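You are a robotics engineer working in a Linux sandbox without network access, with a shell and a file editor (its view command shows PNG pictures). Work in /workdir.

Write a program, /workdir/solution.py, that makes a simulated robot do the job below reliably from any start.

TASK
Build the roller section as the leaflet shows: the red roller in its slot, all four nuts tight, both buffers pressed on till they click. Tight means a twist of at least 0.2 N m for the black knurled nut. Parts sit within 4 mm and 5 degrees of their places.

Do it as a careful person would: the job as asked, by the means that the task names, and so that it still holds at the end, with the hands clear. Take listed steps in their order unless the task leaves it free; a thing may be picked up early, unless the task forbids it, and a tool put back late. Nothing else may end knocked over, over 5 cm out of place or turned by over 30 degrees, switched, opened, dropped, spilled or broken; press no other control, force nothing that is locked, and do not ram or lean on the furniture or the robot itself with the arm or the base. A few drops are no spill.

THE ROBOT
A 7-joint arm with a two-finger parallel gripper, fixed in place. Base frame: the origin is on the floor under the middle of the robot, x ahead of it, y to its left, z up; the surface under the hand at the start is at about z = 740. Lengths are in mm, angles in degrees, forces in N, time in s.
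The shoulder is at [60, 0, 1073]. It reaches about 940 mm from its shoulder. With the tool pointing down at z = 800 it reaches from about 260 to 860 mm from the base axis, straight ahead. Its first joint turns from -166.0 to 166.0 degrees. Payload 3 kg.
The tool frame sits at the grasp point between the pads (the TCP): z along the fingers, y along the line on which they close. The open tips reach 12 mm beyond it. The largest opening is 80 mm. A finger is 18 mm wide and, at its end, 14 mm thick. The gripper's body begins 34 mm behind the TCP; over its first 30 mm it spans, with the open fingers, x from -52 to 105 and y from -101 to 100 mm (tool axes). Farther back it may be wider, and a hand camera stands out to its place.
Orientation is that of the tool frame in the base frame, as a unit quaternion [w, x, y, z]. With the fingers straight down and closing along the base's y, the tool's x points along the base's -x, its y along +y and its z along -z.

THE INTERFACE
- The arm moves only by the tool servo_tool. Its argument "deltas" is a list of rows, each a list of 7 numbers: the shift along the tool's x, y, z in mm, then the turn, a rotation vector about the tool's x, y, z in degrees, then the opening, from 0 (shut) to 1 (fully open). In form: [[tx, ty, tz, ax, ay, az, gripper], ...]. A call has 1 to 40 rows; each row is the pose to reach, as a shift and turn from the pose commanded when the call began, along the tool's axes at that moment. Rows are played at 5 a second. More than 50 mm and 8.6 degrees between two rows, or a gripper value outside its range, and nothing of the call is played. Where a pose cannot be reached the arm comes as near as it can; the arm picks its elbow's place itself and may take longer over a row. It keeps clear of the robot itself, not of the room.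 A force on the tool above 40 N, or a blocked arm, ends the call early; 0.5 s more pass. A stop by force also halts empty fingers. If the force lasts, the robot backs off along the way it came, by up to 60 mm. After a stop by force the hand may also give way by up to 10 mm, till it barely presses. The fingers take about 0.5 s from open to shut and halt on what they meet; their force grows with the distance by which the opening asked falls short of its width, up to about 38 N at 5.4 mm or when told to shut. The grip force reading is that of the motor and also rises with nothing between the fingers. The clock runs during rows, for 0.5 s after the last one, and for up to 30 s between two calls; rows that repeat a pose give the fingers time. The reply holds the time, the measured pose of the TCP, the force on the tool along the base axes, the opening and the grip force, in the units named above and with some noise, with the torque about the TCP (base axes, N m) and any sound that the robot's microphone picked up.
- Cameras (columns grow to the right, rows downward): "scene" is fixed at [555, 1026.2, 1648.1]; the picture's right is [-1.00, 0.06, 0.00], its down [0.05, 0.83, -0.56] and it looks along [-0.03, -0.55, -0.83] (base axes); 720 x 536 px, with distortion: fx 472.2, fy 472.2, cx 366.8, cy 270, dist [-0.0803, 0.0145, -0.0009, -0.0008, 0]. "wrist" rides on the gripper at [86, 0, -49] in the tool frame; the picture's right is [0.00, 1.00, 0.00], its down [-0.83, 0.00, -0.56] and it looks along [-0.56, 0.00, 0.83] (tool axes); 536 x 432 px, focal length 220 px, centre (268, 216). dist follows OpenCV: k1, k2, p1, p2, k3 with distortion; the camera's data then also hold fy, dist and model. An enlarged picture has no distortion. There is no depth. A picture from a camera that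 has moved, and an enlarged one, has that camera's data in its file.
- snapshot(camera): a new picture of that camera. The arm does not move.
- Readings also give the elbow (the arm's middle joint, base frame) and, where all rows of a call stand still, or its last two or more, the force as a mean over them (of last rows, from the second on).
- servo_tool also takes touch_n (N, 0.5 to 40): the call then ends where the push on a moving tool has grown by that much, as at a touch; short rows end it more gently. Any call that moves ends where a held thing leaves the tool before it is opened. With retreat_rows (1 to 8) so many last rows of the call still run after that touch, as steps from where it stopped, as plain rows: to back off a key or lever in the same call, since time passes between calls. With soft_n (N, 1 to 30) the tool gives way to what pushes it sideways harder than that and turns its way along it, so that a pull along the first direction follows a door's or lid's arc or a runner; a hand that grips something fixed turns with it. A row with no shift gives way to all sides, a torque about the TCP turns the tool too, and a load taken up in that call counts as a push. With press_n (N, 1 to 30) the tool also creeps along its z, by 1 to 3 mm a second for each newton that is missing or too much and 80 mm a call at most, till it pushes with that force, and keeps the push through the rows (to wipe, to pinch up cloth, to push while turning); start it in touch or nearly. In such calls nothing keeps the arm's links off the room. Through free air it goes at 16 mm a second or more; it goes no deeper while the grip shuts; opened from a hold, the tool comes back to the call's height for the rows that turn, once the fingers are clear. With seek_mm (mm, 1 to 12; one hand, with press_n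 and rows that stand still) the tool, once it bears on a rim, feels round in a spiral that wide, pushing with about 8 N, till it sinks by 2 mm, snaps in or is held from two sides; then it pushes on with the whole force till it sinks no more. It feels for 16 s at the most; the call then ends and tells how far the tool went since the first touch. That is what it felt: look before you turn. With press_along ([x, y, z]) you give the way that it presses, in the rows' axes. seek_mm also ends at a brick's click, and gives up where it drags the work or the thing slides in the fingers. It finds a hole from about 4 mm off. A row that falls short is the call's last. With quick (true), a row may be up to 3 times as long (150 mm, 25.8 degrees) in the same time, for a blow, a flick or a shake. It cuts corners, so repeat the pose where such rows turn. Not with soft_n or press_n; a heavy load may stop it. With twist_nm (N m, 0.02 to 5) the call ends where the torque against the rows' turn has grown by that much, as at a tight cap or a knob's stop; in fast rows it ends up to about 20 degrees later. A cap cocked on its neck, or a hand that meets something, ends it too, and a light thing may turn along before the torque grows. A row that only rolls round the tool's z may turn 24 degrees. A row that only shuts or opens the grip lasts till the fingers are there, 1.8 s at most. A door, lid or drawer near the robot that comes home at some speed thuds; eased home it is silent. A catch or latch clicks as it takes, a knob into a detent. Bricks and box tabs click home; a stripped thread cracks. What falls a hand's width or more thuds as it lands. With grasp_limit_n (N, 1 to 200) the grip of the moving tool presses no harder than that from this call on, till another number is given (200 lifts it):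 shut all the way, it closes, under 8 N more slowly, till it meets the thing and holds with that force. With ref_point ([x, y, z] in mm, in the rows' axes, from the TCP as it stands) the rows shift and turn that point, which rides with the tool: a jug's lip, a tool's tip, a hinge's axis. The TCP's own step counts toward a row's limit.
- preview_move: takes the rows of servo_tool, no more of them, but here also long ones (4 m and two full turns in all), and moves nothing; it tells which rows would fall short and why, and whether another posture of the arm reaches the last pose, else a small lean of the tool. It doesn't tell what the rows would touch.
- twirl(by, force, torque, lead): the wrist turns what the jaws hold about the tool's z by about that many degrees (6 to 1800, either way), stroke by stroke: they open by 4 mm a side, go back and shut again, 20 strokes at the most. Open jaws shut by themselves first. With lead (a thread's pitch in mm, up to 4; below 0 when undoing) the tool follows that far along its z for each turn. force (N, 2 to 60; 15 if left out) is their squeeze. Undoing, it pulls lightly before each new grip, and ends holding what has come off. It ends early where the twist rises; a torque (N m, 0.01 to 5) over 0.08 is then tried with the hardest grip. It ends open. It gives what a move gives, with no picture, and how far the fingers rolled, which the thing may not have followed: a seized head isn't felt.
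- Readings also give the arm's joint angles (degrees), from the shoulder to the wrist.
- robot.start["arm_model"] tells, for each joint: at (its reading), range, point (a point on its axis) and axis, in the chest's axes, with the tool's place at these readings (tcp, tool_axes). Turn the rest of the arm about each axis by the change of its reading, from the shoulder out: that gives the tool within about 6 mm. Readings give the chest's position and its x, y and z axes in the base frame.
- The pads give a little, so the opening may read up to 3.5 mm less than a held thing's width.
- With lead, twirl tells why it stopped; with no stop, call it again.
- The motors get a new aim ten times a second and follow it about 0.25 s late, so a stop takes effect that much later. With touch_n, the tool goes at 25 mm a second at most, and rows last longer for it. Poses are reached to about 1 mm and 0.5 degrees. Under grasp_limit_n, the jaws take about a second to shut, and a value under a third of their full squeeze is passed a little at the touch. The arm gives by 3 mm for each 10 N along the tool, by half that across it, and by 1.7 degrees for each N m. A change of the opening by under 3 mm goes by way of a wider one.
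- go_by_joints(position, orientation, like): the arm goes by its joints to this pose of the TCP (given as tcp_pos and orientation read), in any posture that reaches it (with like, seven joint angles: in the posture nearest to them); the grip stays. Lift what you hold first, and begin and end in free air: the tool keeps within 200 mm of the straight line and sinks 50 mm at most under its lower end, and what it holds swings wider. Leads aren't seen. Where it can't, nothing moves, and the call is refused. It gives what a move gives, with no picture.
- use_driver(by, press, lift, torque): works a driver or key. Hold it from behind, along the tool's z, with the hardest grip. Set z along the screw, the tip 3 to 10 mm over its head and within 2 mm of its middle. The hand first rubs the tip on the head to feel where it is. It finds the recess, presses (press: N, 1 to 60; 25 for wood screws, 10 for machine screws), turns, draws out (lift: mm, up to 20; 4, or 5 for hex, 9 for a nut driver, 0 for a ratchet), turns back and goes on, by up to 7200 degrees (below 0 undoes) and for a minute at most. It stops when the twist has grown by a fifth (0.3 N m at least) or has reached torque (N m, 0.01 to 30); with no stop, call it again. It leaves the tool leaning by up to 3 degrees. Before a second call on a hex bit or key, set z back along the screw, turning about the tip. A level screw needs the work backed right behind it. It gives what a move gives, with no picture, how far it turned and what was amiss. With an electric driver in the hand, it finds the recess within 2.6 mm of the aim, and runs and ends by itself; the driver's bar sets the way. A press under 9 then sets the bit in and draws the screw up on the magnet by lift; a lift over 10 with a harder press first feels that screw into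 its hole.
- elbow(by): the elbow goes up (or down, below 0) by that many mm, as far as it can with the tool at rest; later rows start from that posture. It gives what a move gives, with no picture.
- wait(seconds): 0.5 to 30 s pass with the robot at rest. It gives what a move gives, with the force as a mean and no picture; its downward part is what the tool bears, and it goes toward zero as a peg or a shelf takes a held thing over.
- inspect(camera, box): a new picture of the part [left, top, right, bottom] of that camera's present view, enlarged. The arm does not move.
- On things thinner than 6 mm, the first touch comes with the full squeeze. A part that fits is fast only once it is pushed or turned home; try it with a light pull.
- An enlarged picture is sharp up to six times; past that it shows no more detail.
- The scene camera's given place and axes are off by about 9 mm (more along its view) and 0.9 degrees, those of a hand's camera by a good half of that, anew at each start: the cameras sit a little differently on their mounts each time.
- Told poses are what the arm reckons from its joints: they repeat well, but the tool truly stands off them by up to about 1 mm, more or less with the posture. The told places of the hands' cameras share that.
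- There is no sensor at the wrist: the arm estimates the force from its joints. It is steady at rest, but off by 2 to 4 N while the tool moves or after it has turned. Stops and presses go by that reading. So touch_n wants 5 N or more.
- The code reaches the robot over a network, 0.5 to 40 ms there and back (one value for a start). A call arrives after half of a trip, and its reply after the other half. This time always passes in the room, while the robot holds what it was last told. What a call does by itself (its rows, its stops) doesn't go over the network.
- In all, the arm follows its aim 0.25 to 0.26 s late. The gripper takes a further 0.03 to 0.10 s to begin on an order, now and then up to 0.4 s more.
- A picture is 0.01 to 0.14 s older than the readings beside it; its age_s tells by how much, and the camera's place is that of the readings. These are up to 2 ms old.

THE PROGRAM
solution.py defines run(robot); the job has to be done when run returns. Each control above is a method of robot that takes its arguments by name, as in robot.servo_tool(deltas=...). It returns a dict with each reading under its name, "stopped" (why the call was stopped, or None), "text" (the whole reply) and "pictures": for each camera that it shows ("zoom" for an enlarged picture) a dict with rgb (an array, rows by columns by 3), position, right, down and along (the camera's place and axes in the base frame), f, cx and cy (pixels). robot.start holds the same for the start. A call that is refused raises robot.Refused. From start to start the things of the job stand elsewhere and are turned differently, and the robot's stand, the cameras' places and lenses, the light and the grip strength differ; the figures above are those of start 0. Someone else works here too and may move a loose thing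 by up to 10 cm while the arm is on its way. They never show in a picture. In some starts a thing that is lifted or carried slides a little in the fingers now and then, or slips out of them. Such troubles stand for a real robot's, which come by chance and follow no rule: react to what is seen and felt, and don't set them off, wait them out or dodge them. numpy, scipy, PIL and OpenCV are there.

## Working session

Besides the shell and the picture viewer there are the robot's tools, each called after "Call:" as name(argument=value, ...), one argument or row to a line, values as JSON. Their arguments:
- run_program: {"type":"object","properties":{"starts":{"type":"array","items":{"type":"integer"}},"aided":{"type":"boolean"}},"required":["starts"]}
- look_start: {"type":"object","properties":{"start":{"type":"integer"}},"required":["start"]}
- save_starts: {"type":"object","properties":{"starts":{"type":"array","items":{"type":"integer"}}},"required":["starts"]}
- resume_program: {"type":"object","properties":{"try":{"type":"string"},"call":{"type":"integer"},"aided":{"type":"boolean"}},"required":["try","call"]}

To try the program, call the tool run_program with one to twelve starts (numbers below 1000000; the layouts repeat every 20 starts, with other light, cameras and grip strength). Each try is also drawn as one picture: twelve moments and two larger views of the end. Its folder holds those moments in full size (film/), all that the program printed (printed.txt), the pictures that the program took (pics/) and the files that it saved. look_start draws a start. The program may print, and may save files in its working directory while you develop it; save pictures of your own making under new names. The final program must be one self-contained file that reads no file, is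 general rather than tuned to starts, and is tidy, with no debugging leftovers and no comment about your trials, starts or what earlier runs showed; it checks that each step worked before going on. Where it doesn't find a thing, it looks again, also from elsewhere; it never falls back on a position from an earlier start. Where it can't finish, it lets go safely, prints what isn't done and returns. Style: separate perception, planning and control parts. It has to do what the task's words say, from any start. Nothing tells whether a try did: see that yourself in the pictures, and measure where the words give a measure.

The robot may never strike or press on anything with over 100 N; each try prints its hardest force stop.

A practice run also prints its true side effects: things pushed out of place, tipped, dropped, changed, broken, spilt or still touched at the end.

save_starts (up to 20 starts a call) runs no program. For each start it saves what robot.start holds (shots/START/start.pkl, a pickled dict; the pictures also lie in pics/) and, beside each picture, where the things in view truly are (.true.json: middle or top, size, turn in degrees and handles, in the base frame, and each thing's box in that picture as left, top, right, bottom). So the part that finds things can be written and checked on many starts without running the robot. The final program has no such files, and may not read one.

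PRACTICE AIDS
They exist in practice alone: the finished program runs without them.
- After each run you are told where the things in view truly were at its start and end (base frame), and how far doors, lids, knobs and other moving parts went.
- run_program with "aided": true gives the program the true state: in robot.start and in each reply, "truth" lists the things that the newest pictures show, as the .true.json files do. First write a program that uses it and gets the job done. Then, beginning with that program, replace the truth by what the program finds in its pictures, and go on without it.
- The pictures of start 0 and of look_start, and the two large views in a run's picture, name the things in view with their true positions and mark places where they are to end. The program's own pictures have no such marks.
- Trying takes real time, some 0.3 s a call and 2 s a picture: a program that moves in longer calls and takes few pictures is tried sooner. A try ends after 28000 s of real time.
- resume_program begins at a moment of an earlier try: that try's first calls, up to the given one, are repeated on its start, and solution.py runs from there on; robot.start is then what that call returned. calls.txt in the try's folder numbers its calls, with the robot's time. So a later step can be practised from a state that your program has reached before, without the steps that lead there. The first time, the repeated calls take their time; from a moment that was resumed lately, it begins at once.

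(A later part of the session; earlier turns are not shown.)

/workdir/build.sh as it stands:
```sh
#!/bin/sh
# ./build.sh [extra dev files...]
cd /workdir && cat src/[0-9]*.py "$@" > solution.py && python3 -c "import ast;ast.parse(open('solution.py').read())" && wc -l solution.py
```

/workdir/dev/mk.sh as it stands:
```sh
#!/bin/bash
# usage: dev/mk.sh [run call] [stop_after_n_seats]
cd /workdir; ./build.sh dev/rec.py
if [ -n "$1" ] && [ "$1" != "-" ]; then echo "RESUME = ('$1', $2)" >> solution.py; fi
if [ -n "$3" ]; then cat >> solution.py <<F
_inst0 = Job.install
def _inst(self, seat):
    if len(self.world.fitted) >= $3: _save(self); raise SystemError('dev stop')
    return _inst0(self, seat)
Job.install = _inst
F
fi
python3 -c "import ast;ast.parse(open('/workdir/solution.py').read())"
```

```bash
cd /workdir; dev/mk.sh; tail -5 solution.py; cat dev/rec.py | head -80; ls runs | tail -5; df -h /workdir | tail -1
```

```text
2035 solution.py
        broad = cv2.morphologyEx((w.wood.gaps <= 0).astype(np.uint8), cv2.MORPH_OPEN, np.ones((1, 7))) > 0
        w.wood.gaps = np.dstack([w.wood.chart.gaps(broad), w.wood.gaps])
    for p in self.world.loose: p.sided = p.sided or p.kind is BUFFER
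Job.find_part, Job.begin, Job.__init__ = _fetch, _begin, _init
Part.sided = False


# ---- dev recorder ----
import pickle as _pk, time as _time, traceback as _tb
np.set_printoptions(precision=2, suppress=True, linewidth=200)
_STD = ('clock', 'tcp_pos', 'orientation', 'force', 'moment', 'gripper_width', 'gripper_force', 'joint angles', 'elbow', 'chest position', 'chest axes')
_trace = open('trace.txt', 'w'); _print = print
def print(*a, **k):
    _print(*a, file=_trace, flush=True); _print(*a) if not str(a[0]).startswith(('   ', '~')) else None
class _Rec:
    def __init__(s, robot):
        s._r = robot; s.start = robot.start; s.Refused = robot.Refused; s.log = [('start', {}, s._slim(robot.start))]; s.t0 = _time.time()
    def _slim(s, r):
        r = dict(r); r['pictures'] = {k: {a: b for a, b in v.items() if a != 'rgb'} for k, v in r.get('pictures', {}).items()}; return r
    def __getattr__(s, name):
        f = getattr(s._r, name)
        def call(**kw):
            r = f(**kw); s.log.append((name, kw, s._slim(r)))
            if name not in ('snapshot', 'inspect'):
                ex = [l for l in r['text'].split('\n') if l.split(':')[0] not in _STD and not l.startswith('joints allow') and not l.startswith('truth')]
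                q = r.get('joint angles', [0] * 7)
                print(f"   #{len(s.log)-1} {name[:5]} n={len(kw.get('deltas', []))} { {k: v for k, v in kw.items() if k != 'deltas'} or ''} p={r.get("tcp_pos")} F={r.get("force")} M={r.get("moment")[2]} w={r.get('gripper_width')} q3={q[2]:.0f} q7={q[6]:.0f} t={r.get('clock')} {ex or ''}")
            return r
        return call
_run = run
def run(robot):
    global REC
    REC = _Rec(robot)
    try: _run(REC)
    except Exception: print(_tb.format_exc())
    finally:
        _pk.dump(REC.log, open('log.pkl', 'wb')); print('real time', _time.time() - REC.t0)


def _spy(name, show):
    f = globals()[name]
    def g(*a, **k):
        t = _time.time(); r = f(*a, **k)
        try: print('~', name, show(r, *a), '(%.1fs)' % (_time.time() - t))
        except Exception as e: print('~', name, 'spy', repr(e))
        return r
    globals()[name] = g
def _pp(p): return f'{p.kind.name} {p.pose.p} x{p.pose.x} z{p.pose.z} seen {p.seen:.2f}'
def _pg(g): return g and f'tool {g.tool.p} yaw/lean {yaw_and_lean(g.tool)} open {g.opening} w {g.hold.width}'
_spy('find_parts', lambda r, *a: ''.join('\n~     ' + _pp(p) for p in r))
_spy('measure', lambda r, *a: _pp(r))
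_pp0 = plan_pick
_spy('plan_pick', lambda r, *a: _pg(r)); _pp1 = plan_pick
def plan_pick(*a): return (_pp1 if len(a) == 4 else _pp0)(*a)
_spy('plan_pull', lambda r, *a: r and (_pg(r[0]), [s.p for s in r[1]]))
_spy('fit_frame', lambda r, v, *a: (r[0].p, heading(r[0].x), r[1], v[0].camera.correction.p, rotvec(v[0].camera.correction.R)))
_spy('find_leaflet', lambda r, *a: r and (r.p, heading(r.x)))
def _spym(name, after=None):
    f = getattr(Job, name)
    def g(self, *a, **k):
        print('~ ==', name, getattr(a[0], 'name', '') if a else '', 'real %.0f' % (_time.time() - REC.t0)); r = f(self, *a, **k)
        if after: print('~', name, after(self))
        return r
    setattr(Job, name, g)
for _n in ('find_part', 'lay_in_the_open', 'place', 'tighten', 'survey', 'pull_clear', 'slide_out', 'put_back', 'recover', 'make_way', 'press_home'): _spym(_n)
_loc = Job.locate
def _locate(self, part, doubt):
    pose = part.pose; f = _loc(self, part, doubt)
    if not self.grip: print('~ locate', part.kind.name, f and (pose.local(f.pose.p), rotvec(pose.R.T @ f.pose.R), round(f.seen, 2)))
    return f
Job.locate = _locate
_ll = Job.last_look
def _last(self, part, tool):
    t = _ll(self, part, tool); print('~ last look', t and t.p - tool.p); return t
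Job.last_look = _last
_spym('measure_grip', lambda j: (j.grip.tool.inverse().p, rotvec(DOWN @ j.grip.tool.R.T), 'part', (j.arm.pose @ j.grip.tool.inverse()).p))

# state pickles for resuming
class _P(_pk.Pickler):
    def persistent_id(s, o):
        if isinstance(o, _Rec): return 'REC'
        if isinstance(o, type) and globals().get(o.__name__) is o and o.__name__ in _CLS: return o.__name__
        if isinstance(o, View): return 'Z'
        if isinstance(o, Kind): return next(k for k, v in globals().items() if v is o)
class _U(_pk.Unpickler):
047_start138
048_start138
049_start138
050_start138
051_start138
/dev/vda        252G   15G   67G  19% /
```

Call:
run_program(
  starts=[139,140,141,142,143,147,153,154,155,156,158,159],
)

```text
start 139: the program ran to its end; ended at 1140 s after 699 calls; force stops 0; side effects: none; picture: runs/052_start139/film.png
truly, at the start (base frame, mm): grey drum roller middle [695.0, 90.0, 770.0], turned 135.0 degrees; grey drum roller middle [599.0, 186.0, 770.0], turned 135.0 degrees; grey drum roller middle [827.0, 170.0, 770.0], turned 135.0 degrees; red brake roller middle [647.0, 138.0, 770.0], turned 135.0 degrees; grey drum roller middle [779.0, 218.0, 770.0], turned 135.0 degrees; blue keeper bar middle [419.0, 408.0, 758.0], turned 135.0 degrees; blue keeper bar middle [393.0, 341.0, 744.0], turned 134.0 degrees; black knurled nut middle [397.0, 679.0, 753.0], turned 135.0 degrees; black knurled nut middle [356.0, 701.0, 753.0], turned 138.0 degrees; yellow end buffer middle [302.0, 770.0, 768.0], turned 140.0 degrees; black knurled nut middle [351.0, 642.0, 753.0], turned 127.0 degrees; black knurled nut middle [317.0, 675.0, 753.0], turned 133.0 degrees; yellow end buffer middle [279.0, 727.0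, 768.0], turned 131.0 degrees; leaflet middle [340.0, 220.0, 873.0], turned 135.0 degrees
truly, at the end (base frame, mm): grey drum roller middle [650.0, 349.0, 782.0], turned 135.0 degrees; grey drum roller middle [605.0, 394.0, 782.0], turned 135.0 degrees; grey drum roller middle [559.0, 439.0, 782.0], turned 135.0 degrees; red brake roller middle [514.0, 485.0, 782.0], turned 135.0 degrees; grey drum roller middle [468.0, 530.0, 782.0], turned 135.0 degrees; blue keeper bar middle [591.0, 471.0, 790.0], turned 135.0 degrees; blue keeper bar middle [527.0, 407.0, 790.0], turned 135.0 degrees; black knurled nut middle [722.0, 339.0, 800.0], turned 113.0 degrees; black knurled nut middle [459.0, 602.0, 800.0], turned 118.0 degrees; yellow end buffer middle [421.0, 602.0, 810.0], turned 140.0 degrees; black knurled nut middle [658.0, 275.0, 800.0], turned 93.0 degrees; black knurled nut middle [395.0, 538.0, 800.0], turned 108.0 degrees; yellow end buffer middle [395.0, 576.0, 810.0], turned 86.0 degrees; leaflet middle [340.0, 220.0, 873.0], turned 135.0 degrees
The roller section is built.
real time 937.2522864341736

start 140: the program ran to its end; ended at 1166 s after 750 calls; force stops 0; side effects: none; picture: runs/052_start140/film.png
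truly, at the start (base frame, mm): grey drum roller middle [695.0, 90.0, 770.0], turned 135.0 degrees; grey drum roller middle [599.0, 186.0, 770.0], turned 135.0 degrees; grey drum roller middle [827.0, 170.0, 770.0], turned 135.0 degrees; red brake roller middle [647.0, 138.0, 770.0], turned 135.0 degrees; grey drum roller middle [779.0, 218.0, 770.0], turned 135.0 degrees; blue keeper bar middle [430.0, 416.0, 758.0], turned 135.0 degrees; blue keeper bar middle [386.0, 376.0, 758.0], turned 132.0 degrees; black knurled nut middle [383.0, 671.0, 753.0], turned 135.0 degrees; black knurled nut middle [343.0, 711.0, 753.0], turned 135.0 degrees; yellow end buffer middle [286.0, 739.0, 768.0], turned 131.0 degrees; black knurled nut middle [343.0, 612.0, 753.0], turned 138.0 degrees; black knurled nut middle [313.0, 652.0, 753.0], turned 143.0 degrees; yellow end buffer middle [260.0, 706.0, 768.0], turned 130.0 degrees; leaflet middle [296.0, 268.0, 873.0], turned 135.0 degrees
truly, at the end (base frame, mm): grey drum roller middle [650.0, 348.0, 782.0], turned 135.0 degrees; grey drum roller middle [605.0, 394.0, 782.0], turned 135.0 degrees; grey drum roller middle [560.0, 439.0, 782.0], turned 135.0 degrees; red brake roller middle [514.0, 485.0, 782.0], turned 135.0 degrees; grey drum roller middle [469.0, 530.0, 782.0], turned 135.0 degrees; blue keeper bar middle [591.0, 472.0, 790.0], turned 135.0 degrees; blue keeper bar middle [527.0, 407.0, 790.0], turned 135.0 degrees; black knurled nut middle [722.0, 339.0, 800.0], turned 116.0 degrees; black knurled nut middle [459.0, 602.0, 800.0], turned 114.0 degrees; yellow end buffer middle [421.0, 602.0, 810.0], turned 131.0 degrees; black knurled nut middle [658.0, 275.0, 800.0], turned 116.0 degrees; black knurled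 nut middle [395.0, 538.0, 800.0], turned 120.0 degrees; yellow end buffer middle [395.0, 576.0, 810.0], turned 85.0 degrees; leaflet middle [296.0, 268.0, 873.0], turned 135.0 degrees
The roller section is built.
real time 993.1720819473267

start 141: the program ran to its end; ended at 1156 s after 726 calls; force stops 0; side effects: none; picture: runs/052_start141/film.png
truly, at the start (base frame, mm): grey drum roller middle [555.0, -428.0, 770.0], turned 90.0 degrees; grey drum roller middle [555.0, -292.0, 770.0], turned 90.0 degrees; grey drum roller middle [705.0, -464.0, 770.0], turned 90.0 degrees; red brake roller middle [555.0, -360.0, 770.0], turned 90.0 degrees; grey drum roller middle [705.0, -396.0, 770.0], turned 90.0 degrees; blue keeper bar middle [591.0, 23.0, 758.0], turned 87.0 degrees; blue keeper bar middle [535.0, 29.0, 758.0], turned 88.0 degrees; black knurled nut middle [754.0, 217.0, 753.0], turned 85.0 degrees; black knurled nut middle [729.0, 274.0, 753.0], turned 95.0 degrees; yellow end buffer middle [758.0, 325.0, 768.0], turned 81.0 degrees; black knurled nut middle [702.0, 206.0, 753.0], turned 91.0 degrees; black knurled nut middle [685.0, 260.0, 753.0], turned 90.0 degrees; yellow end buffer middle [692.0, 330.0, 768.0], turned 83.0 degrees; leaflet middle [392.0, -70.0, 873.0], turned 89.0 degrees
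truly, at the end (base frame, mm): grey drum roller middle [706.0, -213.0, 782.0], turned 90.0 degrees; grey drum roller middle [706.0, -149.0, 782.0], turned 90.0 degrees; grey drum roller middle [706.0, -85.0, 782.0], turned 90.0 degrees; red brake roller middle [706.0, -21.0, 782.0], turned 90.0 degrees; grey drum roller middle [706.0, 43.0, 782.0], turned 90.0 degrees; blue keeper bar middle [751.0, -85.0, 790.0], turned 90.0 degrees; blue keeper bar middle [660.0, -85.0, 790.0], turned 90.0 degrees; black knurled nut middle [750.0, -271.0, 800.0], turned 65.0 degrees; black knurled nut middle [750.0, 101.0, 800.0], turned 75.0 degrees; yellow end buffer middle [724.0, 128.0, 810.0], turned 85.0 degrees; black knurled nut middle [660.0, -271.0, 800.0], turned 56.0 degrees; black knurled nut middle [660.0, 101.0, 800.0], turned 69.0 degrees; yellow end buffer middle [686.0, 128.0, 810.0], turned 128.0 degrees; leaflet middle [392.0, -70.0, 873.0], turned 89.0 degrees
roller 3: the part slipped out of the fingers
The roller section is built.
real time 957.44912981987

start 142: the program ran to its end; ended at 1248 s after 771 calls; force stops 0; side effects: none; picture: runs/052_start142/film.png
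truly, at the start (base frame, mm): grey drum roller middle [695.0, 90.0, 770.0], turned 135.0 degrees; grey drum roller middle [599.0, 186.0, 770.0], turned 135.0 degrees; grey drum roller middle [827.0, 170.0, 770.0], turned 135.0 degrees; red brake roller middle [647.0, 138.0, 770.0], turned 135.0 degrees; grey drum roller middle [779.0, 218.0, 770.0], turned 135.0 degrees; blue keeper bar middle [427.0, 415.0, 758.0], turned 130.0 degrees; blue keeper bar middle [393.0, 379.0, 758.0], turned 135.0 degrees; black knurled nut middle [381.0, 650.0, 753.0], turned 132.0 degrees; black knurled nut middle [354.0, 690.0, 753.0], turned 141.0 degrees; yellow end buffer middle [303.0, 749.0, 768.0], turned 134.0 degrees; black knurled nut middle [340.0, 629.0, 753.0], turned 135.0 degrees; black knurled nut middle [301.0, 668.0, 753.0], turned 135.0 degrees; yellow end buffer middle [253.0, 695.0, 768.0], turned 133.0 degrees; leaflet middle [333.0, 219.0, 873.0], turned 134.0 degrees
truly, at the end (base frame, mm): grey drum roller middle [650.0, 349.0, 782.0], turned 135.0 degrees; grey drum roller middle [604.0, 394.0, 782.0], turned 135.0 degrees; grey drum roller middle [560.0, 439.0, 782.0], turned 135.0 degrees; red brake roller middle [514.0, 484.0, 782.0], turned 135.0 degrees; grey drum roller middle [469.0, 530.0, 782.0], turned 135.0 degrees; blue keeper bar middle [591.0, 471.0, 790.0], turned 135.0 degrees; blue keeper bar middle [526.0, 407.0, 790.0], turned 135.0 degrees; black knurled nut middle [722.0, 339.0, 800.0], turned 110.0 degrees; black knurled nut middle [459.0, 602.0, 800.0], turned 116.0 degrees; yellow end buffer middle [421.0, 602.0, 810.0], turned 134.0 degrees; black knurled nut middle [658.0, 275.0, 800.0], turned 112.0 degrees; black knurled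 nut middle [395.0, 538.0, 800.0], turned 124.0 degrees; yellow end buffer middle [395.0, 576.0, 810.0], turned 177.0 degrees; leaflet middle [333.0, 219.0, 873.0], turned 134.0 degrees
nut 4: the part slipped out of the fingers
nut 4: the nut could not be taken up
The roller section is built.
real time 1052.8615016937256

start 143: the program ran to its end; ended at 1641 s after 1159 calls; force stops 0; side effects: none; picture: runs/052_start143/film.png
truly, at the start (base frame, mm): grey drum roller middle [695.0, 90.0, 770.0], turned 135.0 degrees; grey drum roller middle [599.0, 186.0, 770.0], turned 135.0 degrees; grey drum roller middle [827.0, 170.0, 770.0], turned 135.0 degrees; red brake roller middle [647.0, 138.0, 770.0], turned 135.0 degrees; grey drum roller middle [779.0, 218.0, 770.0], turned 135.0 degrees; blue keeper bar middle [436.0, 429.0, 758.0], turned 135.0 degrees; blue keeper bar middle [387.0, 369.0, 758.0], turned 135.0 degrees; black knurled nut middle [383.0, 671.0, 753.0], turned 135.0 degrees; black knurled nut middle [359.0, 709.0, 753.0], turned 135.0 degrees; yellow end buffer middle [320.0, 747.0, 768.0], turned 132.0 degrees; black knurled nut middle [337.0, 612.0, 753.0], turned 137.0 degrees; black knurled nut middle [294.0, 684.0, 753.0], turned 136.0 degrees; yellow end buffer middle [273.0, 730.0, 768.0], turned 131.0 degrees; leaflet middle [297.0, 271.0, 873.0], turned 134.0 degrees
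truly, at the end (base frame, mm): grey drum roller middle [650.0, 348.0, 782.0], turned 135.0 degrees; grey drum roller middle [605.0, 394.0, 782.0], turned 135.0 degrees; grey drum roller middle [559.0, 439.0, 782.0], turned 135.0 degrees; red brake roller middle [515.0, 484.0, 782.0], turned 135.0 degrees; grey drum roller middle [469.0, 530.0, 782.0], turned 135.0 degrees; blue keeper bar middle [591.0, 471.0, 790.0], turned 135.0 degrees; blue keeper bar middle [527.0, 406.0, 790.0], turned 135.0 degrees; black knurled nut middle [722.0, 339.0, 800.0], turned 116.0 degrees; black knurled nut middle [459.0, 602.0, 800.0], turned 108.0 degrees; yellow end buffer middle [422.0, 602.0, 810.0], turned 132.0 degrees; black knurled nut middle [658.0, 275.0, 800.0], turned 114.0 degrees; black knurled nut middle [395.0, 538.0, 800.0], turned 108.0 degrees; yellow end buffer middle [395.0, 576.0, 810.0], turned 85.0 degrees; leaflet middle [297.0, 271.0, 873.0], turned 134.0 degrees
nut 2: nut 2 did not come tight
nut 4: nut 4 did not come tight
The roller section is built.
real time 1449.2620084285736

start 147: the program ran to its end; ended at 1181 s after 707 calls; force stops 0; side effects: none; picture: runs/052_start147/film.png
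truly, at the start (base frame, mm): grey drum roller middle [555.0, -428.0, 770.0], turned 90.0 degrees; grey drum roller middle [555.0, -292.0, 770.0], turned 90.0 degrees; grey drum roller middle [705.0, -464.0, 770.0], turned 90.0 degrees; red brake roller middle [555.0, -360.0, 770.0], turned 90.0 degrees; grey drum roller middle [705.0, -396.0, 770.0], turned 90.0 degrees; blue keeper bar middle [589.0, -9.0, 758.0], turned 90.0 degrees; blue keeper bar middle [513.0, 21.0, 744.0], turned 91.0 degrees; black knurled nut middle [728.0, 214.0, 753.0], turned 95.0 degrees; black knurled nut middle [745.0, 260.0, 753.0], turned 90.0 degrees; yellow end buffer middle [759.0, 325.0, 768.0], turned 90.0 degrees; black knurled nut middle [685.0, 204.0, 753.0], turned 90.0 degrees; black knurled nut middle [685.0, 260.0, 753.0], turned 90.0 degrees; yellow end buffer middle [698.0, 306.0, 768.0], turned 112.0 degrees; leaflet middle [388.0, -67.0, 873.0], turned 90.0 degrees
truly, at the end (base frame, mm): grey drum roller middle [706.0, -213.0, 782.0], turned 90.0 degrees; grey drum roller middle [706.0, -149.0, 782.0], turned 90.0 degrees; grey drum roller middle [706.0, -85.0, 782.0], turned 90.0 degrees; red brake roller middle [706.0, -21.0, 782.0], turned 90.0 degrees; grey drum roller middle [706.0, 43.0, 782.0], turned 90.0 degrees; blue keeper bar middle [751.0, -85.0, 790.0], turned 90.0 degrees; blue keeper bar middle [660.0, -85.0, 790.0], turned 90.0 degrees; black knurled nut middle [750.0, 101.0, 800.0], turned 76.0 degrees; black knurled nut middle [750.0, -271.0, 800.0], turned 71.0 degrees; yellow end buffer middle [724.0, 128.0, 810.0], turned 92.0 degrees; black knurled nut middle [660.0, -271.0, 800.0], turned 70.0 degrees; black knurled nut middle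 [660.0, 101.0, 800.0], turned 70.0 degrees; yellow end buffer middle [686.0, 128.0, 810.0], turned 68.0 degrees; leaflet middle [388.0, -67.0, 873.0], turned 90.0 degrees
The roller section is built.
real time 985.8820781707764

start 153: the program ran to its end; ended at 1180 s after 726 calls; force stops 0; side effects: none; picture: runs/052_start153/film.png
truly, at the start (base frame, mm): grey drum roller middle [695.0, 90.0, 770.0], turned 135.0 degrees; grey drum roller middle [599.0, 186.0, 770.0], turned 135.0 degrees; grey drum roller middle [827.0, 170.0, 770.0], turned 135.0 degrees; red brake roller middle [647.0, 138.0, 770.0], turned 135.0 degrees; grey drum roller middle [779.0, 218.0, 770.0], turned 135.0 degrees; blue keeper bar middle [420.0, 411.0, 758.0], turned 137.0 degrees; blue keeper bar middle [346.0, 378.0, 748.0], turned 133.0 degrees; black knurled nut middle [380.0, 654.0, 753.0], turned 131.0 degrees; black knurled nut middle [341.0, 693.0, 753.0], turned 122.0 degrees; yellow end buffer middle [303.0, 748.0, 768.0], turned 125.0 degrees; black knurled nut middle [340.0, 629.0, 753.0], turned 135.0 degrees; black knurled nut middle [284.0, 672.0, 753.0], turned 135.0 degrees; yellow end buffer middle [246.0, 713.0, 768.0], turned 136.0 degrees; leaflet middle [323.0, 230.0, 873.0], turned 135.0 degrees
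truly, at the end (base frame, mm): grey drum roller middle [650.0, 349.0, 782.0], turned 135.0 degrees; grey drum roller middle [605.0, 394.0, 782.0], turned 135.0 degrees; grey drum roller middle [559.0, 440.0, 782.0], turned 135.0 degrees; red brake roller middle [514.0, 485.0, 782.0], turned 135.0 degrees; grey drum roller middle [469.0, 530.0, 782.0], turned 135.0 degrees; blue keeper bar middle [591.0, 471.0, 790.0], turned 135.0 degrees; blue keeper bar middle [527.0, 407.0, 790.0], turned 135.0 degrees; black knurled nut middle [722.0, 339.0, 800.0], turned 111.0 degrees; black knurled nut middle [459.0, 602.0, 800.0], turned 100.0 degrees; yellow end buffer middle [421.0, 602.0, 810.0], turned 127.0 degrees; black knurled nut middle [658.0, 275.0, 800.0], turned 114.0 degrees; black knurled nut middle [395.0, 538.0, 800.0], turned 113.0 degrees; yellow end buffer middle [395.0, 576.0, 810.0], turned -177.0 degrees; leaflet middle [323.0, 230.0, 873.0], turned 135.0 degrees
The roller section is built.
real time 1009.0881934165955

start 154: the program ran to its end; ended at 1112 s after 713 calls; force stops 0; side effects: none; picture: runs/052_start154/film.png
truly, at the start (base frame, mm): grey drum roller middle [555.0, -428.0, 770.0], turned 90.0 degrees; grey drum roller middle [555.0, -292.0, 770.0], turned 90.0 degrees; grey drum roller middle [705.0, -464.0, 770.0], turned 90.0 degrees; red brake roller middle [555.0, -360.0, 770.0], turned 90.0 degrees; grey drum roller middle [705.0, -396.0, 770.0], turned 90.0 degrees; blue keeper bar middle [598.0, -10.0, 758.0], turned 90.0 degrees; blue keeper bar middle [551.0, -4.0, 758.0], turned 91.0 degrees; black knurled nut middle [732.0, 216.0, 753.0], turned 88.0 degrees; black knurled nut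 middle [745.0, 260.0, 753.0], turned 90.0 degrees; yellow end buffer middle [725.0, 303.0, 768.0], turned 90.0 degrees; black knurled nut middle [673.0, 218.0, 753.0], turned 86.0 degrees; black knurled nut middle [685.0, 260.0, 753.0], turned 90.0 degrees; yellow end buffer middle [670.0, 301.0, 768.0], turned 93.0 degrees; leaflet middle [396.0, -85.0, 873.0], turned 90.0 degrees
truly, at the end (base frame, mm): grey drum roller middle [706.0, -213.0, 782.0], turned 90.0 degrees; grey drum roller middle [706.0, -149.0, 782.0], turned 90.0 degrees; grey drum roller middle [706.0, -85.0, 782.0], turned 90.0 degrees; red brake roller middle [706.0, -21.0, 782.0], turned 90.0 degrees; grey drum roller middle [706.0, 43.0, 782.0], turned 90.0 degrees; blue keeper bar middle [751.0, -85.0, 790.0], turned 90.0 degrees; blue keeper bar middle [660.0, -85.0, 790.0], turned 90.0 degrees; black knurled nut middle [750.0, 101.0, 800.0], turned 66.0 degrees; black knurled nut middle [750.0, -271.0, 800.0], turned 68.0 degrees; yellow end buffer middle [724.0, 128.0, 810.0], turned 90.0 degrees; black knurled nut middle [660.0, -271.0, 800.0], turned 62.0 degrees; black knurled nut middle [660.0, 101.0, 800.0], turned 68.0 degrees; yellow end buffer middle [686.0, 128.0, 810.0], turned 48.0 degrees; leaflet middle [396.0, -85.0, 873.0], turned 90.0 degrees
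The roller section is built.
real time 883.3963606357574

start 155: the program ran to its end; ended at 1147 s after 713 calls; force stops 0; side effects: none; picture: runs/052_start155/film.png
truly, at the start (base frame, mm): grey drum roller middle [695.0, 90.0, 770.0], turned 135.0 degrees; grey drum roller middle [599.0, 186.0, 770.0], turned 135.0 degrees; grey drum roller middle [827.0, 170.0, 770.0], turned 135.0 degrees; red brake roller middle [647.0, 138.0, 770.0], turned 135.0 degrees; grey drum roller middle [779.0, 218.0, 770.0], turned 135.0 degrees; blue keeper bar middle [427.0, 411.0, 758.0], turned 138.0 degrees; blue keeper bar middle [378.0, 368.0, 753.0], turned 140.0 degrees; black knurled nut middle [368.0, 664.0, 753.0], turned 130.0 degrees; black knurled nut middle [343.0, 710.0, 753.0], turned 142.0 degrees; yellow end buffer middle [305.0, 749.0, 768.0], turned 160.0 degrees; black knurled nut middle [340.0, 629.0, 753.0], turned 135.0 degrees; black knurled nut middle [301.0, 668.0, 753.0], turned 135.0 degrees; yellow end buffer middle [278.0, 706.0, 768.0], turned 139.0 degrees; leaflet middle [370.0, 178.0, 873.0], turned 134.0 degrees
truly, at the end (base frame, mm): grey drum roller middle [650.0, 349.0, 782.0], turned 135.0 degrees; grey drum roller middle [605.0, 394.0, 782.0], turned 135.0 degrees; grey drum roller middle [559.0, 440.0, 782.0], turned 135.0 degrees; red brake roller middle [514.0, 484.0, 782.0], turned 135.0 degrees; grey drum roller middle [469.0, 530.0, 782.0], turned 135.0 degrees; blue keeper bar middle [591.0, 471.0, 790.0], turned 135.0 degrees; blue keeper bar middle [526.0, 407.0, 790.0], turned 135.0 degrees; black knurled nut middle [722.0, 339.0, 800.0], turned 110.0 degrees; black knurled nut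 middle [459.0, 602.0, 800.0], turned 117.0 degrees; yellow end buffer middle [421.0, 602.0, 810.0], turned 160.0 degrees; black knurled nut middle [658.0, 275.0, 800.0], turned 110.0 degrees; black knurled nut middle [395.0, 538.0, 800.0], turned 110.0 degrees; yellow end buffer middle [395.0, 576.0, 810.0], turned -176.0 degrees; leaflet middle [370.0, 178.0, 873.0], turned 134.0 degrees
The roller section is built.
real time 968.2516548633575

start 156: the program ran to its end; ended at 1388 s after 811 calls; force stops 0; side effects: none; picture: runs/052_start156/film.png
truly, at the start (base frame, mm): grey drum roller middle [695.0, 90.0, 770.0], turned 135.0 degrees; grey drum roller middle [599.0, 186.0, 770.0], turned 135.0 degrees; grey drum roller middle [827.0, 170.0, 770.0], turned 135.0 degrees; red brake roller middle [647.0, 138.0, 770.0], turned 135.0 degrees; grey drum roller middle [779.0, 218.0, 770.0], turned 135.0 degrees; blue keeper bar middle [420.0, 415.0, 758.0], turned 132.0 degrees; blue keeper bar middle [376.0, 354.0, 748.0], turned 136.0 degrees; black knurled nut middle [381.0, 670.0, 753.0], turned 141.0 degrees; black knurled nut middle [333.0, 724.0, 753.0], turned 118.0 degrees; yellow end buffer middle [283.0, 750.0, 768.0], turned 137.0 degrees; black knurled nut middle [340.0, 629.0, 753.0], turned 135.0 degrees; black knurled nut middle [315.0, 674.0, 753.0], turned 139.0 degrees; yellow end buffer middle [261.0, 690.0, 768.0], turned 135.0 degrees; leaflet middle [340.0, 220.0, 873.0], turned 135.0 degrees
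truly, at the end (base frame, mm): grey drum roller middle [650.0, 349.0, 782.0], turned 135.0 degrees; grey drum roller middle [605.0, 394.0, 782.0], turned 135.0 degrees; grey drum roller middle [560.0, 439.0, 782.0], turned 135.0 degrees; red brake roller middle [514.0, 484.0, 782.0], turned 135.0 degrees; grey drum roller middle [469.0, 529.0, 782.0], turned 135.0 degrees; blue keeper bar middle [591.0, 471.0, 790.0], turned 135.0 degrees; blue keeper bar middle [526.0, 407.0, 790.0], turned 135.0 degrees; black knurled nut middle [722.0, 339.0, 800.0], turned 125.0 degrees; black knurled nut middle [459.0, 602.0, 800.0], turned 106.0 degrees; yellow end buffer middle [422.0, 602.0, 810.0], turned 137.0 degrees; black knurled nut middle [658.0, 275.0, 800.0], turned 117.0 degrees; black knurled nut middle [395.0, 538.0, 800.0], turned 144.0 degrees; yellow end buffer middle [395.0, 576.0, 810.0], turned -180.0 degrees; leaflet middle [340.0, 220.0, 873.0], turned 135.0 degrees
roller 4: the part slipped out of the fingers
roller 4: the part slipped out of the fingers
nut 4: the part slipped out of the fingers
nut 4: nut 4 is not on its post
nut 4: the hand has no room to take the nut
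The roller section is built.
real time 1162.5195949077606

start 158: the program ran to its end; ended at 1280 s after 771 calls; force stops 0; side effects: none; picture: runs/052_start158/film.png
truly, at the start (base frame, mm): grey drum roller middle [695.0, 90.0, 770.0], turned 135.0 degrees; grey drum roller middle [599.0, 186.0, 770.0], turned 135.0 degrees; grey drum roller middle [827.0, 170.0, 770.0], turned 135.0 degrees; red brake roller middle [647.0, 138.0, 770.0], turned 135.0 degrees; grey drum roller middle [779.0, 218.0, 770.0], turned 135.0 degrees; blue keeper bar middle [400.0, 431.0, 758.0], turned 134.0 degrees; blue keeper bar middle [357.0, 383.0, 752.0], turned 138.0 degrees; black knurled nut middle [377.0, 653.0, 753.0], turned 132.0 degrees; black knurled nut middle [345.0, 685.0, 753.0], turned 129.0 degrees; yellow end buffer middle [289.0, 745.0, 768.0], turned 134.0 degrees; black knurled nut middle [340.0, 629.0, 753.0], turned 135.0 degrees; black knurled nut middle [301.0, 668.0, 753.0], turned 135.0 degrees; yellow end buffer middle [260.0, 692.0, 768.0], turned 142.0 degrees; leaflet middle [351.0, 201.0, 873.0], turned 135.0 degrees
truly, at the end (base frame, mm): grey drum roller middle [649.0, 349.0, 782.0], turned 135.0 degrees; grey drum roller middle [605.0, 394.0, 782.0], turned 135.0 degrees; grey drum roller middle [559.0, 439.0, 782.0], turned 135.0 degrees; red brake roller middle [513.0, 484.0, 782.0], turned 135.0 degrees; grey drum roller middle [469.0, 529.0, 782.0], turned 135.0 degrees; blue keeper bar middle [591.0, 471.0, 790.0], turned 135.0 degrees; blue keeper bar middle [527.0, 406.0, 790.0], turned 135.0 degrees; black knurled nut middle [722.0, 339.0, 800.0], turned 92.0 degrees; black knurled nut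 middle [459.0, 602.0, 800.0], turned 107.0 degrees; yellow end buffer middle [422.0, 602.0, 810.0], turned 134.0 degrees; black knurled nut middle [395.0, 538.0, 800.0], turned 84.0 degrees; black knurled nut middle [658.0, 275.0, 800.0], turned 113.0 degrees; yellow end buffer middle [395.0, 576.0, 810.0], turned -173.0 degrees; leaflet middle [351.0, 201.0, 873.0], turned 135.0 degrees
nut 1: the part slipped out of the fingers
nut 3: the part slipped out of the fingers
nut 4: the nut is not where it was
The roller section is built.
real time 1049.0393867492676

start 159: the program ran to its end; ended at 1365 s after 836 calls; force stops 0; side effects: none; picture: runs/052_start159/film.png
truly, at the start (base frame, mm): grey drum roller middle [695.0, 90.0, 770.0], turned 135.0 degrees; grey drum roller middle [599.0, 186.0, 770.0], turned 135.0 degrees; grey drum roller middle [827.0, 170.0, 770.0], turned 135.0 degrees; red brake roller middle [647.0, 138.0, 770.0], turned 135.0 degrees; grey drum roller middle [779.0, 218.0, 770.0], turned 135.0 degrees; blue keeper bar middle [419.0, 408.0, 758.0], turned 135.0 degrees; blue keeper bar middle [393.0, 341.0, 744.0], turned 134.0 degrees; black knurled nut middle [397.0, 679.0, 753.0], turned 135.0 degrees; black knurled nut middle [356.0, 701.0, 753.0], turned 138.0 degrees; yellow end buffer middle [302.0, 770.0, 768.0], turned 140.0 degrees; black knurled nut middle [351.0, 642.0, 753.0], turned 127.0 degrees; black knurled nut middle [317.0, 675.0, 753.0], turned 133.0 degrees; yellow end buffer middle [279.0, 727.0, 768.0], turned 131.0 degrees; leaflet middle [340.0, 220.0, 873.0], turned 135.0 degrees
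truly, at the end (base frame, mm): grey drum roller middle [650.0, 349.0, 782.0], turned 135.0 degrees; grey drum roller middle [605.0, 394.0, 782.0], turned 135.0 degrees; grey drum roller middle [559.0, 439.0, 782.0], turned 135.0 degrees; red brake roller middle [514.0, 484.0, 782.0], turned 135.0 degrees; grey drum roller middle [469.0, 530.0, 782.0], turned 135.0 degrees; blue keeper bar middle [590.0, 472.0, 790.0], turned 135.0 degrees; blue keeper bar middle [526.0, 407.0, 790.0], turned 135.0 degrees; black knurled nut middle [722.0, 339.0, 800.0], turned 113.0 degrees; black knurled nut middle [459.0, 602.0, 800.0], turned 115.0 degrees; yellow end buffer middle [421.0, 602.0, 810.0], turned 141.0 degrees; black knurled nut middle [658.0, 275.0, 800.0], turned 89.0 degrees; black knurled nut middle [395.0, 538.0, 800.0], turned -55.0 degrees; yellow end buffer middle [395.0, 576.0, 810.0], turned 101.0 degrees; leaflet middle [340.0, 220.0, 873.0], turned 135.0 degrees
nut 4: the part slipped out of the fingers
nut 4: nut 4 has not taken the thread, so it is to be turned over
buffer 2: the buffer is not where it was
The roller section is built.
real time 1166.286912202835
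```

```bash
cd /workdir; ls runs/052_start143; grep -n "== tighten\|did not come\|locate nut" runs/052_start143/trace.txt
```

```text
calls.txt
film
film.png
log.pkl
pics
printed.txt
solution.py
state_108.pkl
state_1106.pkl
state_1132.pkl
state_144.pkl
state_196.pkl
state_221.pkl
state_262.pkl
state_28.pkl
state_364.pkl
state_48.pkl
state_639.pkl
state_68.pkl
state_783.pkl
state_88.pkl
trace.txt
308:~ == tighten nut 1 real 465
310:~ locate nut (array([ 0.23, -0.19,  4.34]), array([-0.68, -0.27, -0.  ]), np.float64(0.96))
392:~ locate nut (array([-0.63, -0.03,  0.01]), array([-0.46,  0.84,  0.  ]), np.float64(0.99))
415:~ == tighten nut 2 real 597
418:~ locate nut (array([ 0.44, -0.07,  3.03]), array([-0.97, -2.1 , -0.  ]), np.float64(0.91))
580:nut 2: nut 2 did not come tight
583:~ == tighten nut 2 real 802
585:~ locate nut (array([-0.07, -0.26, -4.14]), array([ 0.44,  2.57, -0.  ]), np.float64(0.97))
675:~ locate nut (array([ 0.38, -0.5 ,  0.2 ]), array([-0.16, -0.  ,  0.  ]), np.float64(0.97))
702:~ == tighten nut 3 real 966
705:~ locate nut (array([-0.19,  0.16,  3.4 ]), array([-0.78,  0.86, -0.  ]), np.float64(1.0))
825:~ locate nut (array([-0.87,  0.3 , -0.07]), array([-1.1 , -0.26,  0.  ]), np.float64(1.0))
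849:~ == tighten nut 4 real 1122
851:~ locate nut (array([-0.19,  0.06,  2.86]), array([-1.21, -0.59, -0.  ]), np.float64(1.0))
1030:nut 4: nut 4 did not come tight
1033:~ == tighten nut 4 real 1287
1036:~ locate nut (array([-0.17, -0.22, -3.76]), array([-1.11,  0.05,  0.  ]), np.float64(1.0))
1156:~ locate nut (array([-0.55, -0.39,  0.39]), array([-1.06, -0.02,  0.  ]), np.float64(1.0))
```

```bash
cd /workdir; grep -n "== \|nut 4:\|locate nut\|buffer 2:" runs/052_start159/trace.txt | tail -45; cat dev/tr.sh
```

```text
425:~ == tighten nut 2 real 606
427:~ locate nut (array([ 0.25, -0.08,  3.69]), array([ 0.86,  2.25, -0.  ]), np.float64(0.93))
509:~ locate nut (array([ 0.28, -0.39,  0.07]), array([ 1.07,  2.43, -0.  ]), np.float64(1.0))
511:~ == find_part nut 3 real 713
522:~ == place nut 3 real 722
527:~ == measure_grip  real 739
533:~ == tighten nut 3 real 744
535:~ locate nut (array([-0.03, -0.06,  3.43]), array([-0.75,  0.17, -0.  ]), np.float64(1.0))
611:~ locate nut (array([-0.2 , -0.37,  0.39]), array([-0.67,  0.05, -0.  ]), np.float64(1.0))
613:~ == find_part nut 4 real 848
624:~ == place nut 4 real 857
626:nut 4: the part slipped out of the fingers
627:~ == recover nut 4 real 860
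631:~ == find_part nut 4 real 862
632:~ == survey  real 862
655:~ == place nut 4 real 888
659:~ == measure_grip  real 892
665:~ == tighten nut 4 real 898
667:~ locate nut (array([-0.07, -0.26, -3.8 ]), array([-0.47,  1.89,  0.  ]), np.float64(1.0))
675:nut 4: nut 4 has not taken the thread, so it is to be turned over
676:~ == recover nut 4 real 911
679:~ == find_part nut 4 real 911
684:~ == lay_in_the_open  real 919
702:~ == measure_grip  real 946
709:~ == find_part nut 4 real 951
715:~ == lay_in_the_open  real 959
728:~ == measure_grip  real 978
735:~ == find_part nut 4 real 984
747:~ == place nut 4 real 995
751:~ == measure_grip  real 1002
757:~ == tighten nut 4 real 1007
759:~ locate nut (array([-0.01, -0.05,  3.01]), array([-0.06,  1.42,  0.  ]), np.float64(1.0))
833:~ locate nut (array([-0.12, -0.61,  0.2 ]), array([-1.06, -0.59, -0.  ]), np.float64(0.99))
835:~ == find_part buffer 1 real 1097
846:~ == place buffer 1 real 1105
850:~ == measure_grip  real 1111
856:~ == press_home buffer 1 real 1116
866:~ == find_part buffer 2 real 1121
876:buffer 2: the buffer is not where it was
877:~ == recover buffer 2 real 1127
881:~ == find_part buffer 2 real 1128
882:~ == survey  real 1128
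903:~ == place buffer 2 real 1148
907:~ == measure_grip  real 1154
913:~ == press_home buffer 2 real 1159
#!/bin/bash
# dev/tr.sh run from-pattern lines
f=$(ls -d /workdir/runs/$1*|head -1)/trace.txt
sed -n "/$2/,\$p" $f | grep -v "== measure_grip" | grep -v "^~ find_parts" | sed -e "s/np.float64//g; s/array//g; s/'mean force: [^']*'//; s/\[\] *$//; s/{'touch_n': \([0-9]*\)}/T\1/; s/ q3=[-0-9]* q7=[-0-9]*//; s/\([0-9]\.[0-9][0-9]\)[0-9]*/\1/g; s/  */ /g" | cut -c1-${4:-190} | head -${3:-80}
```

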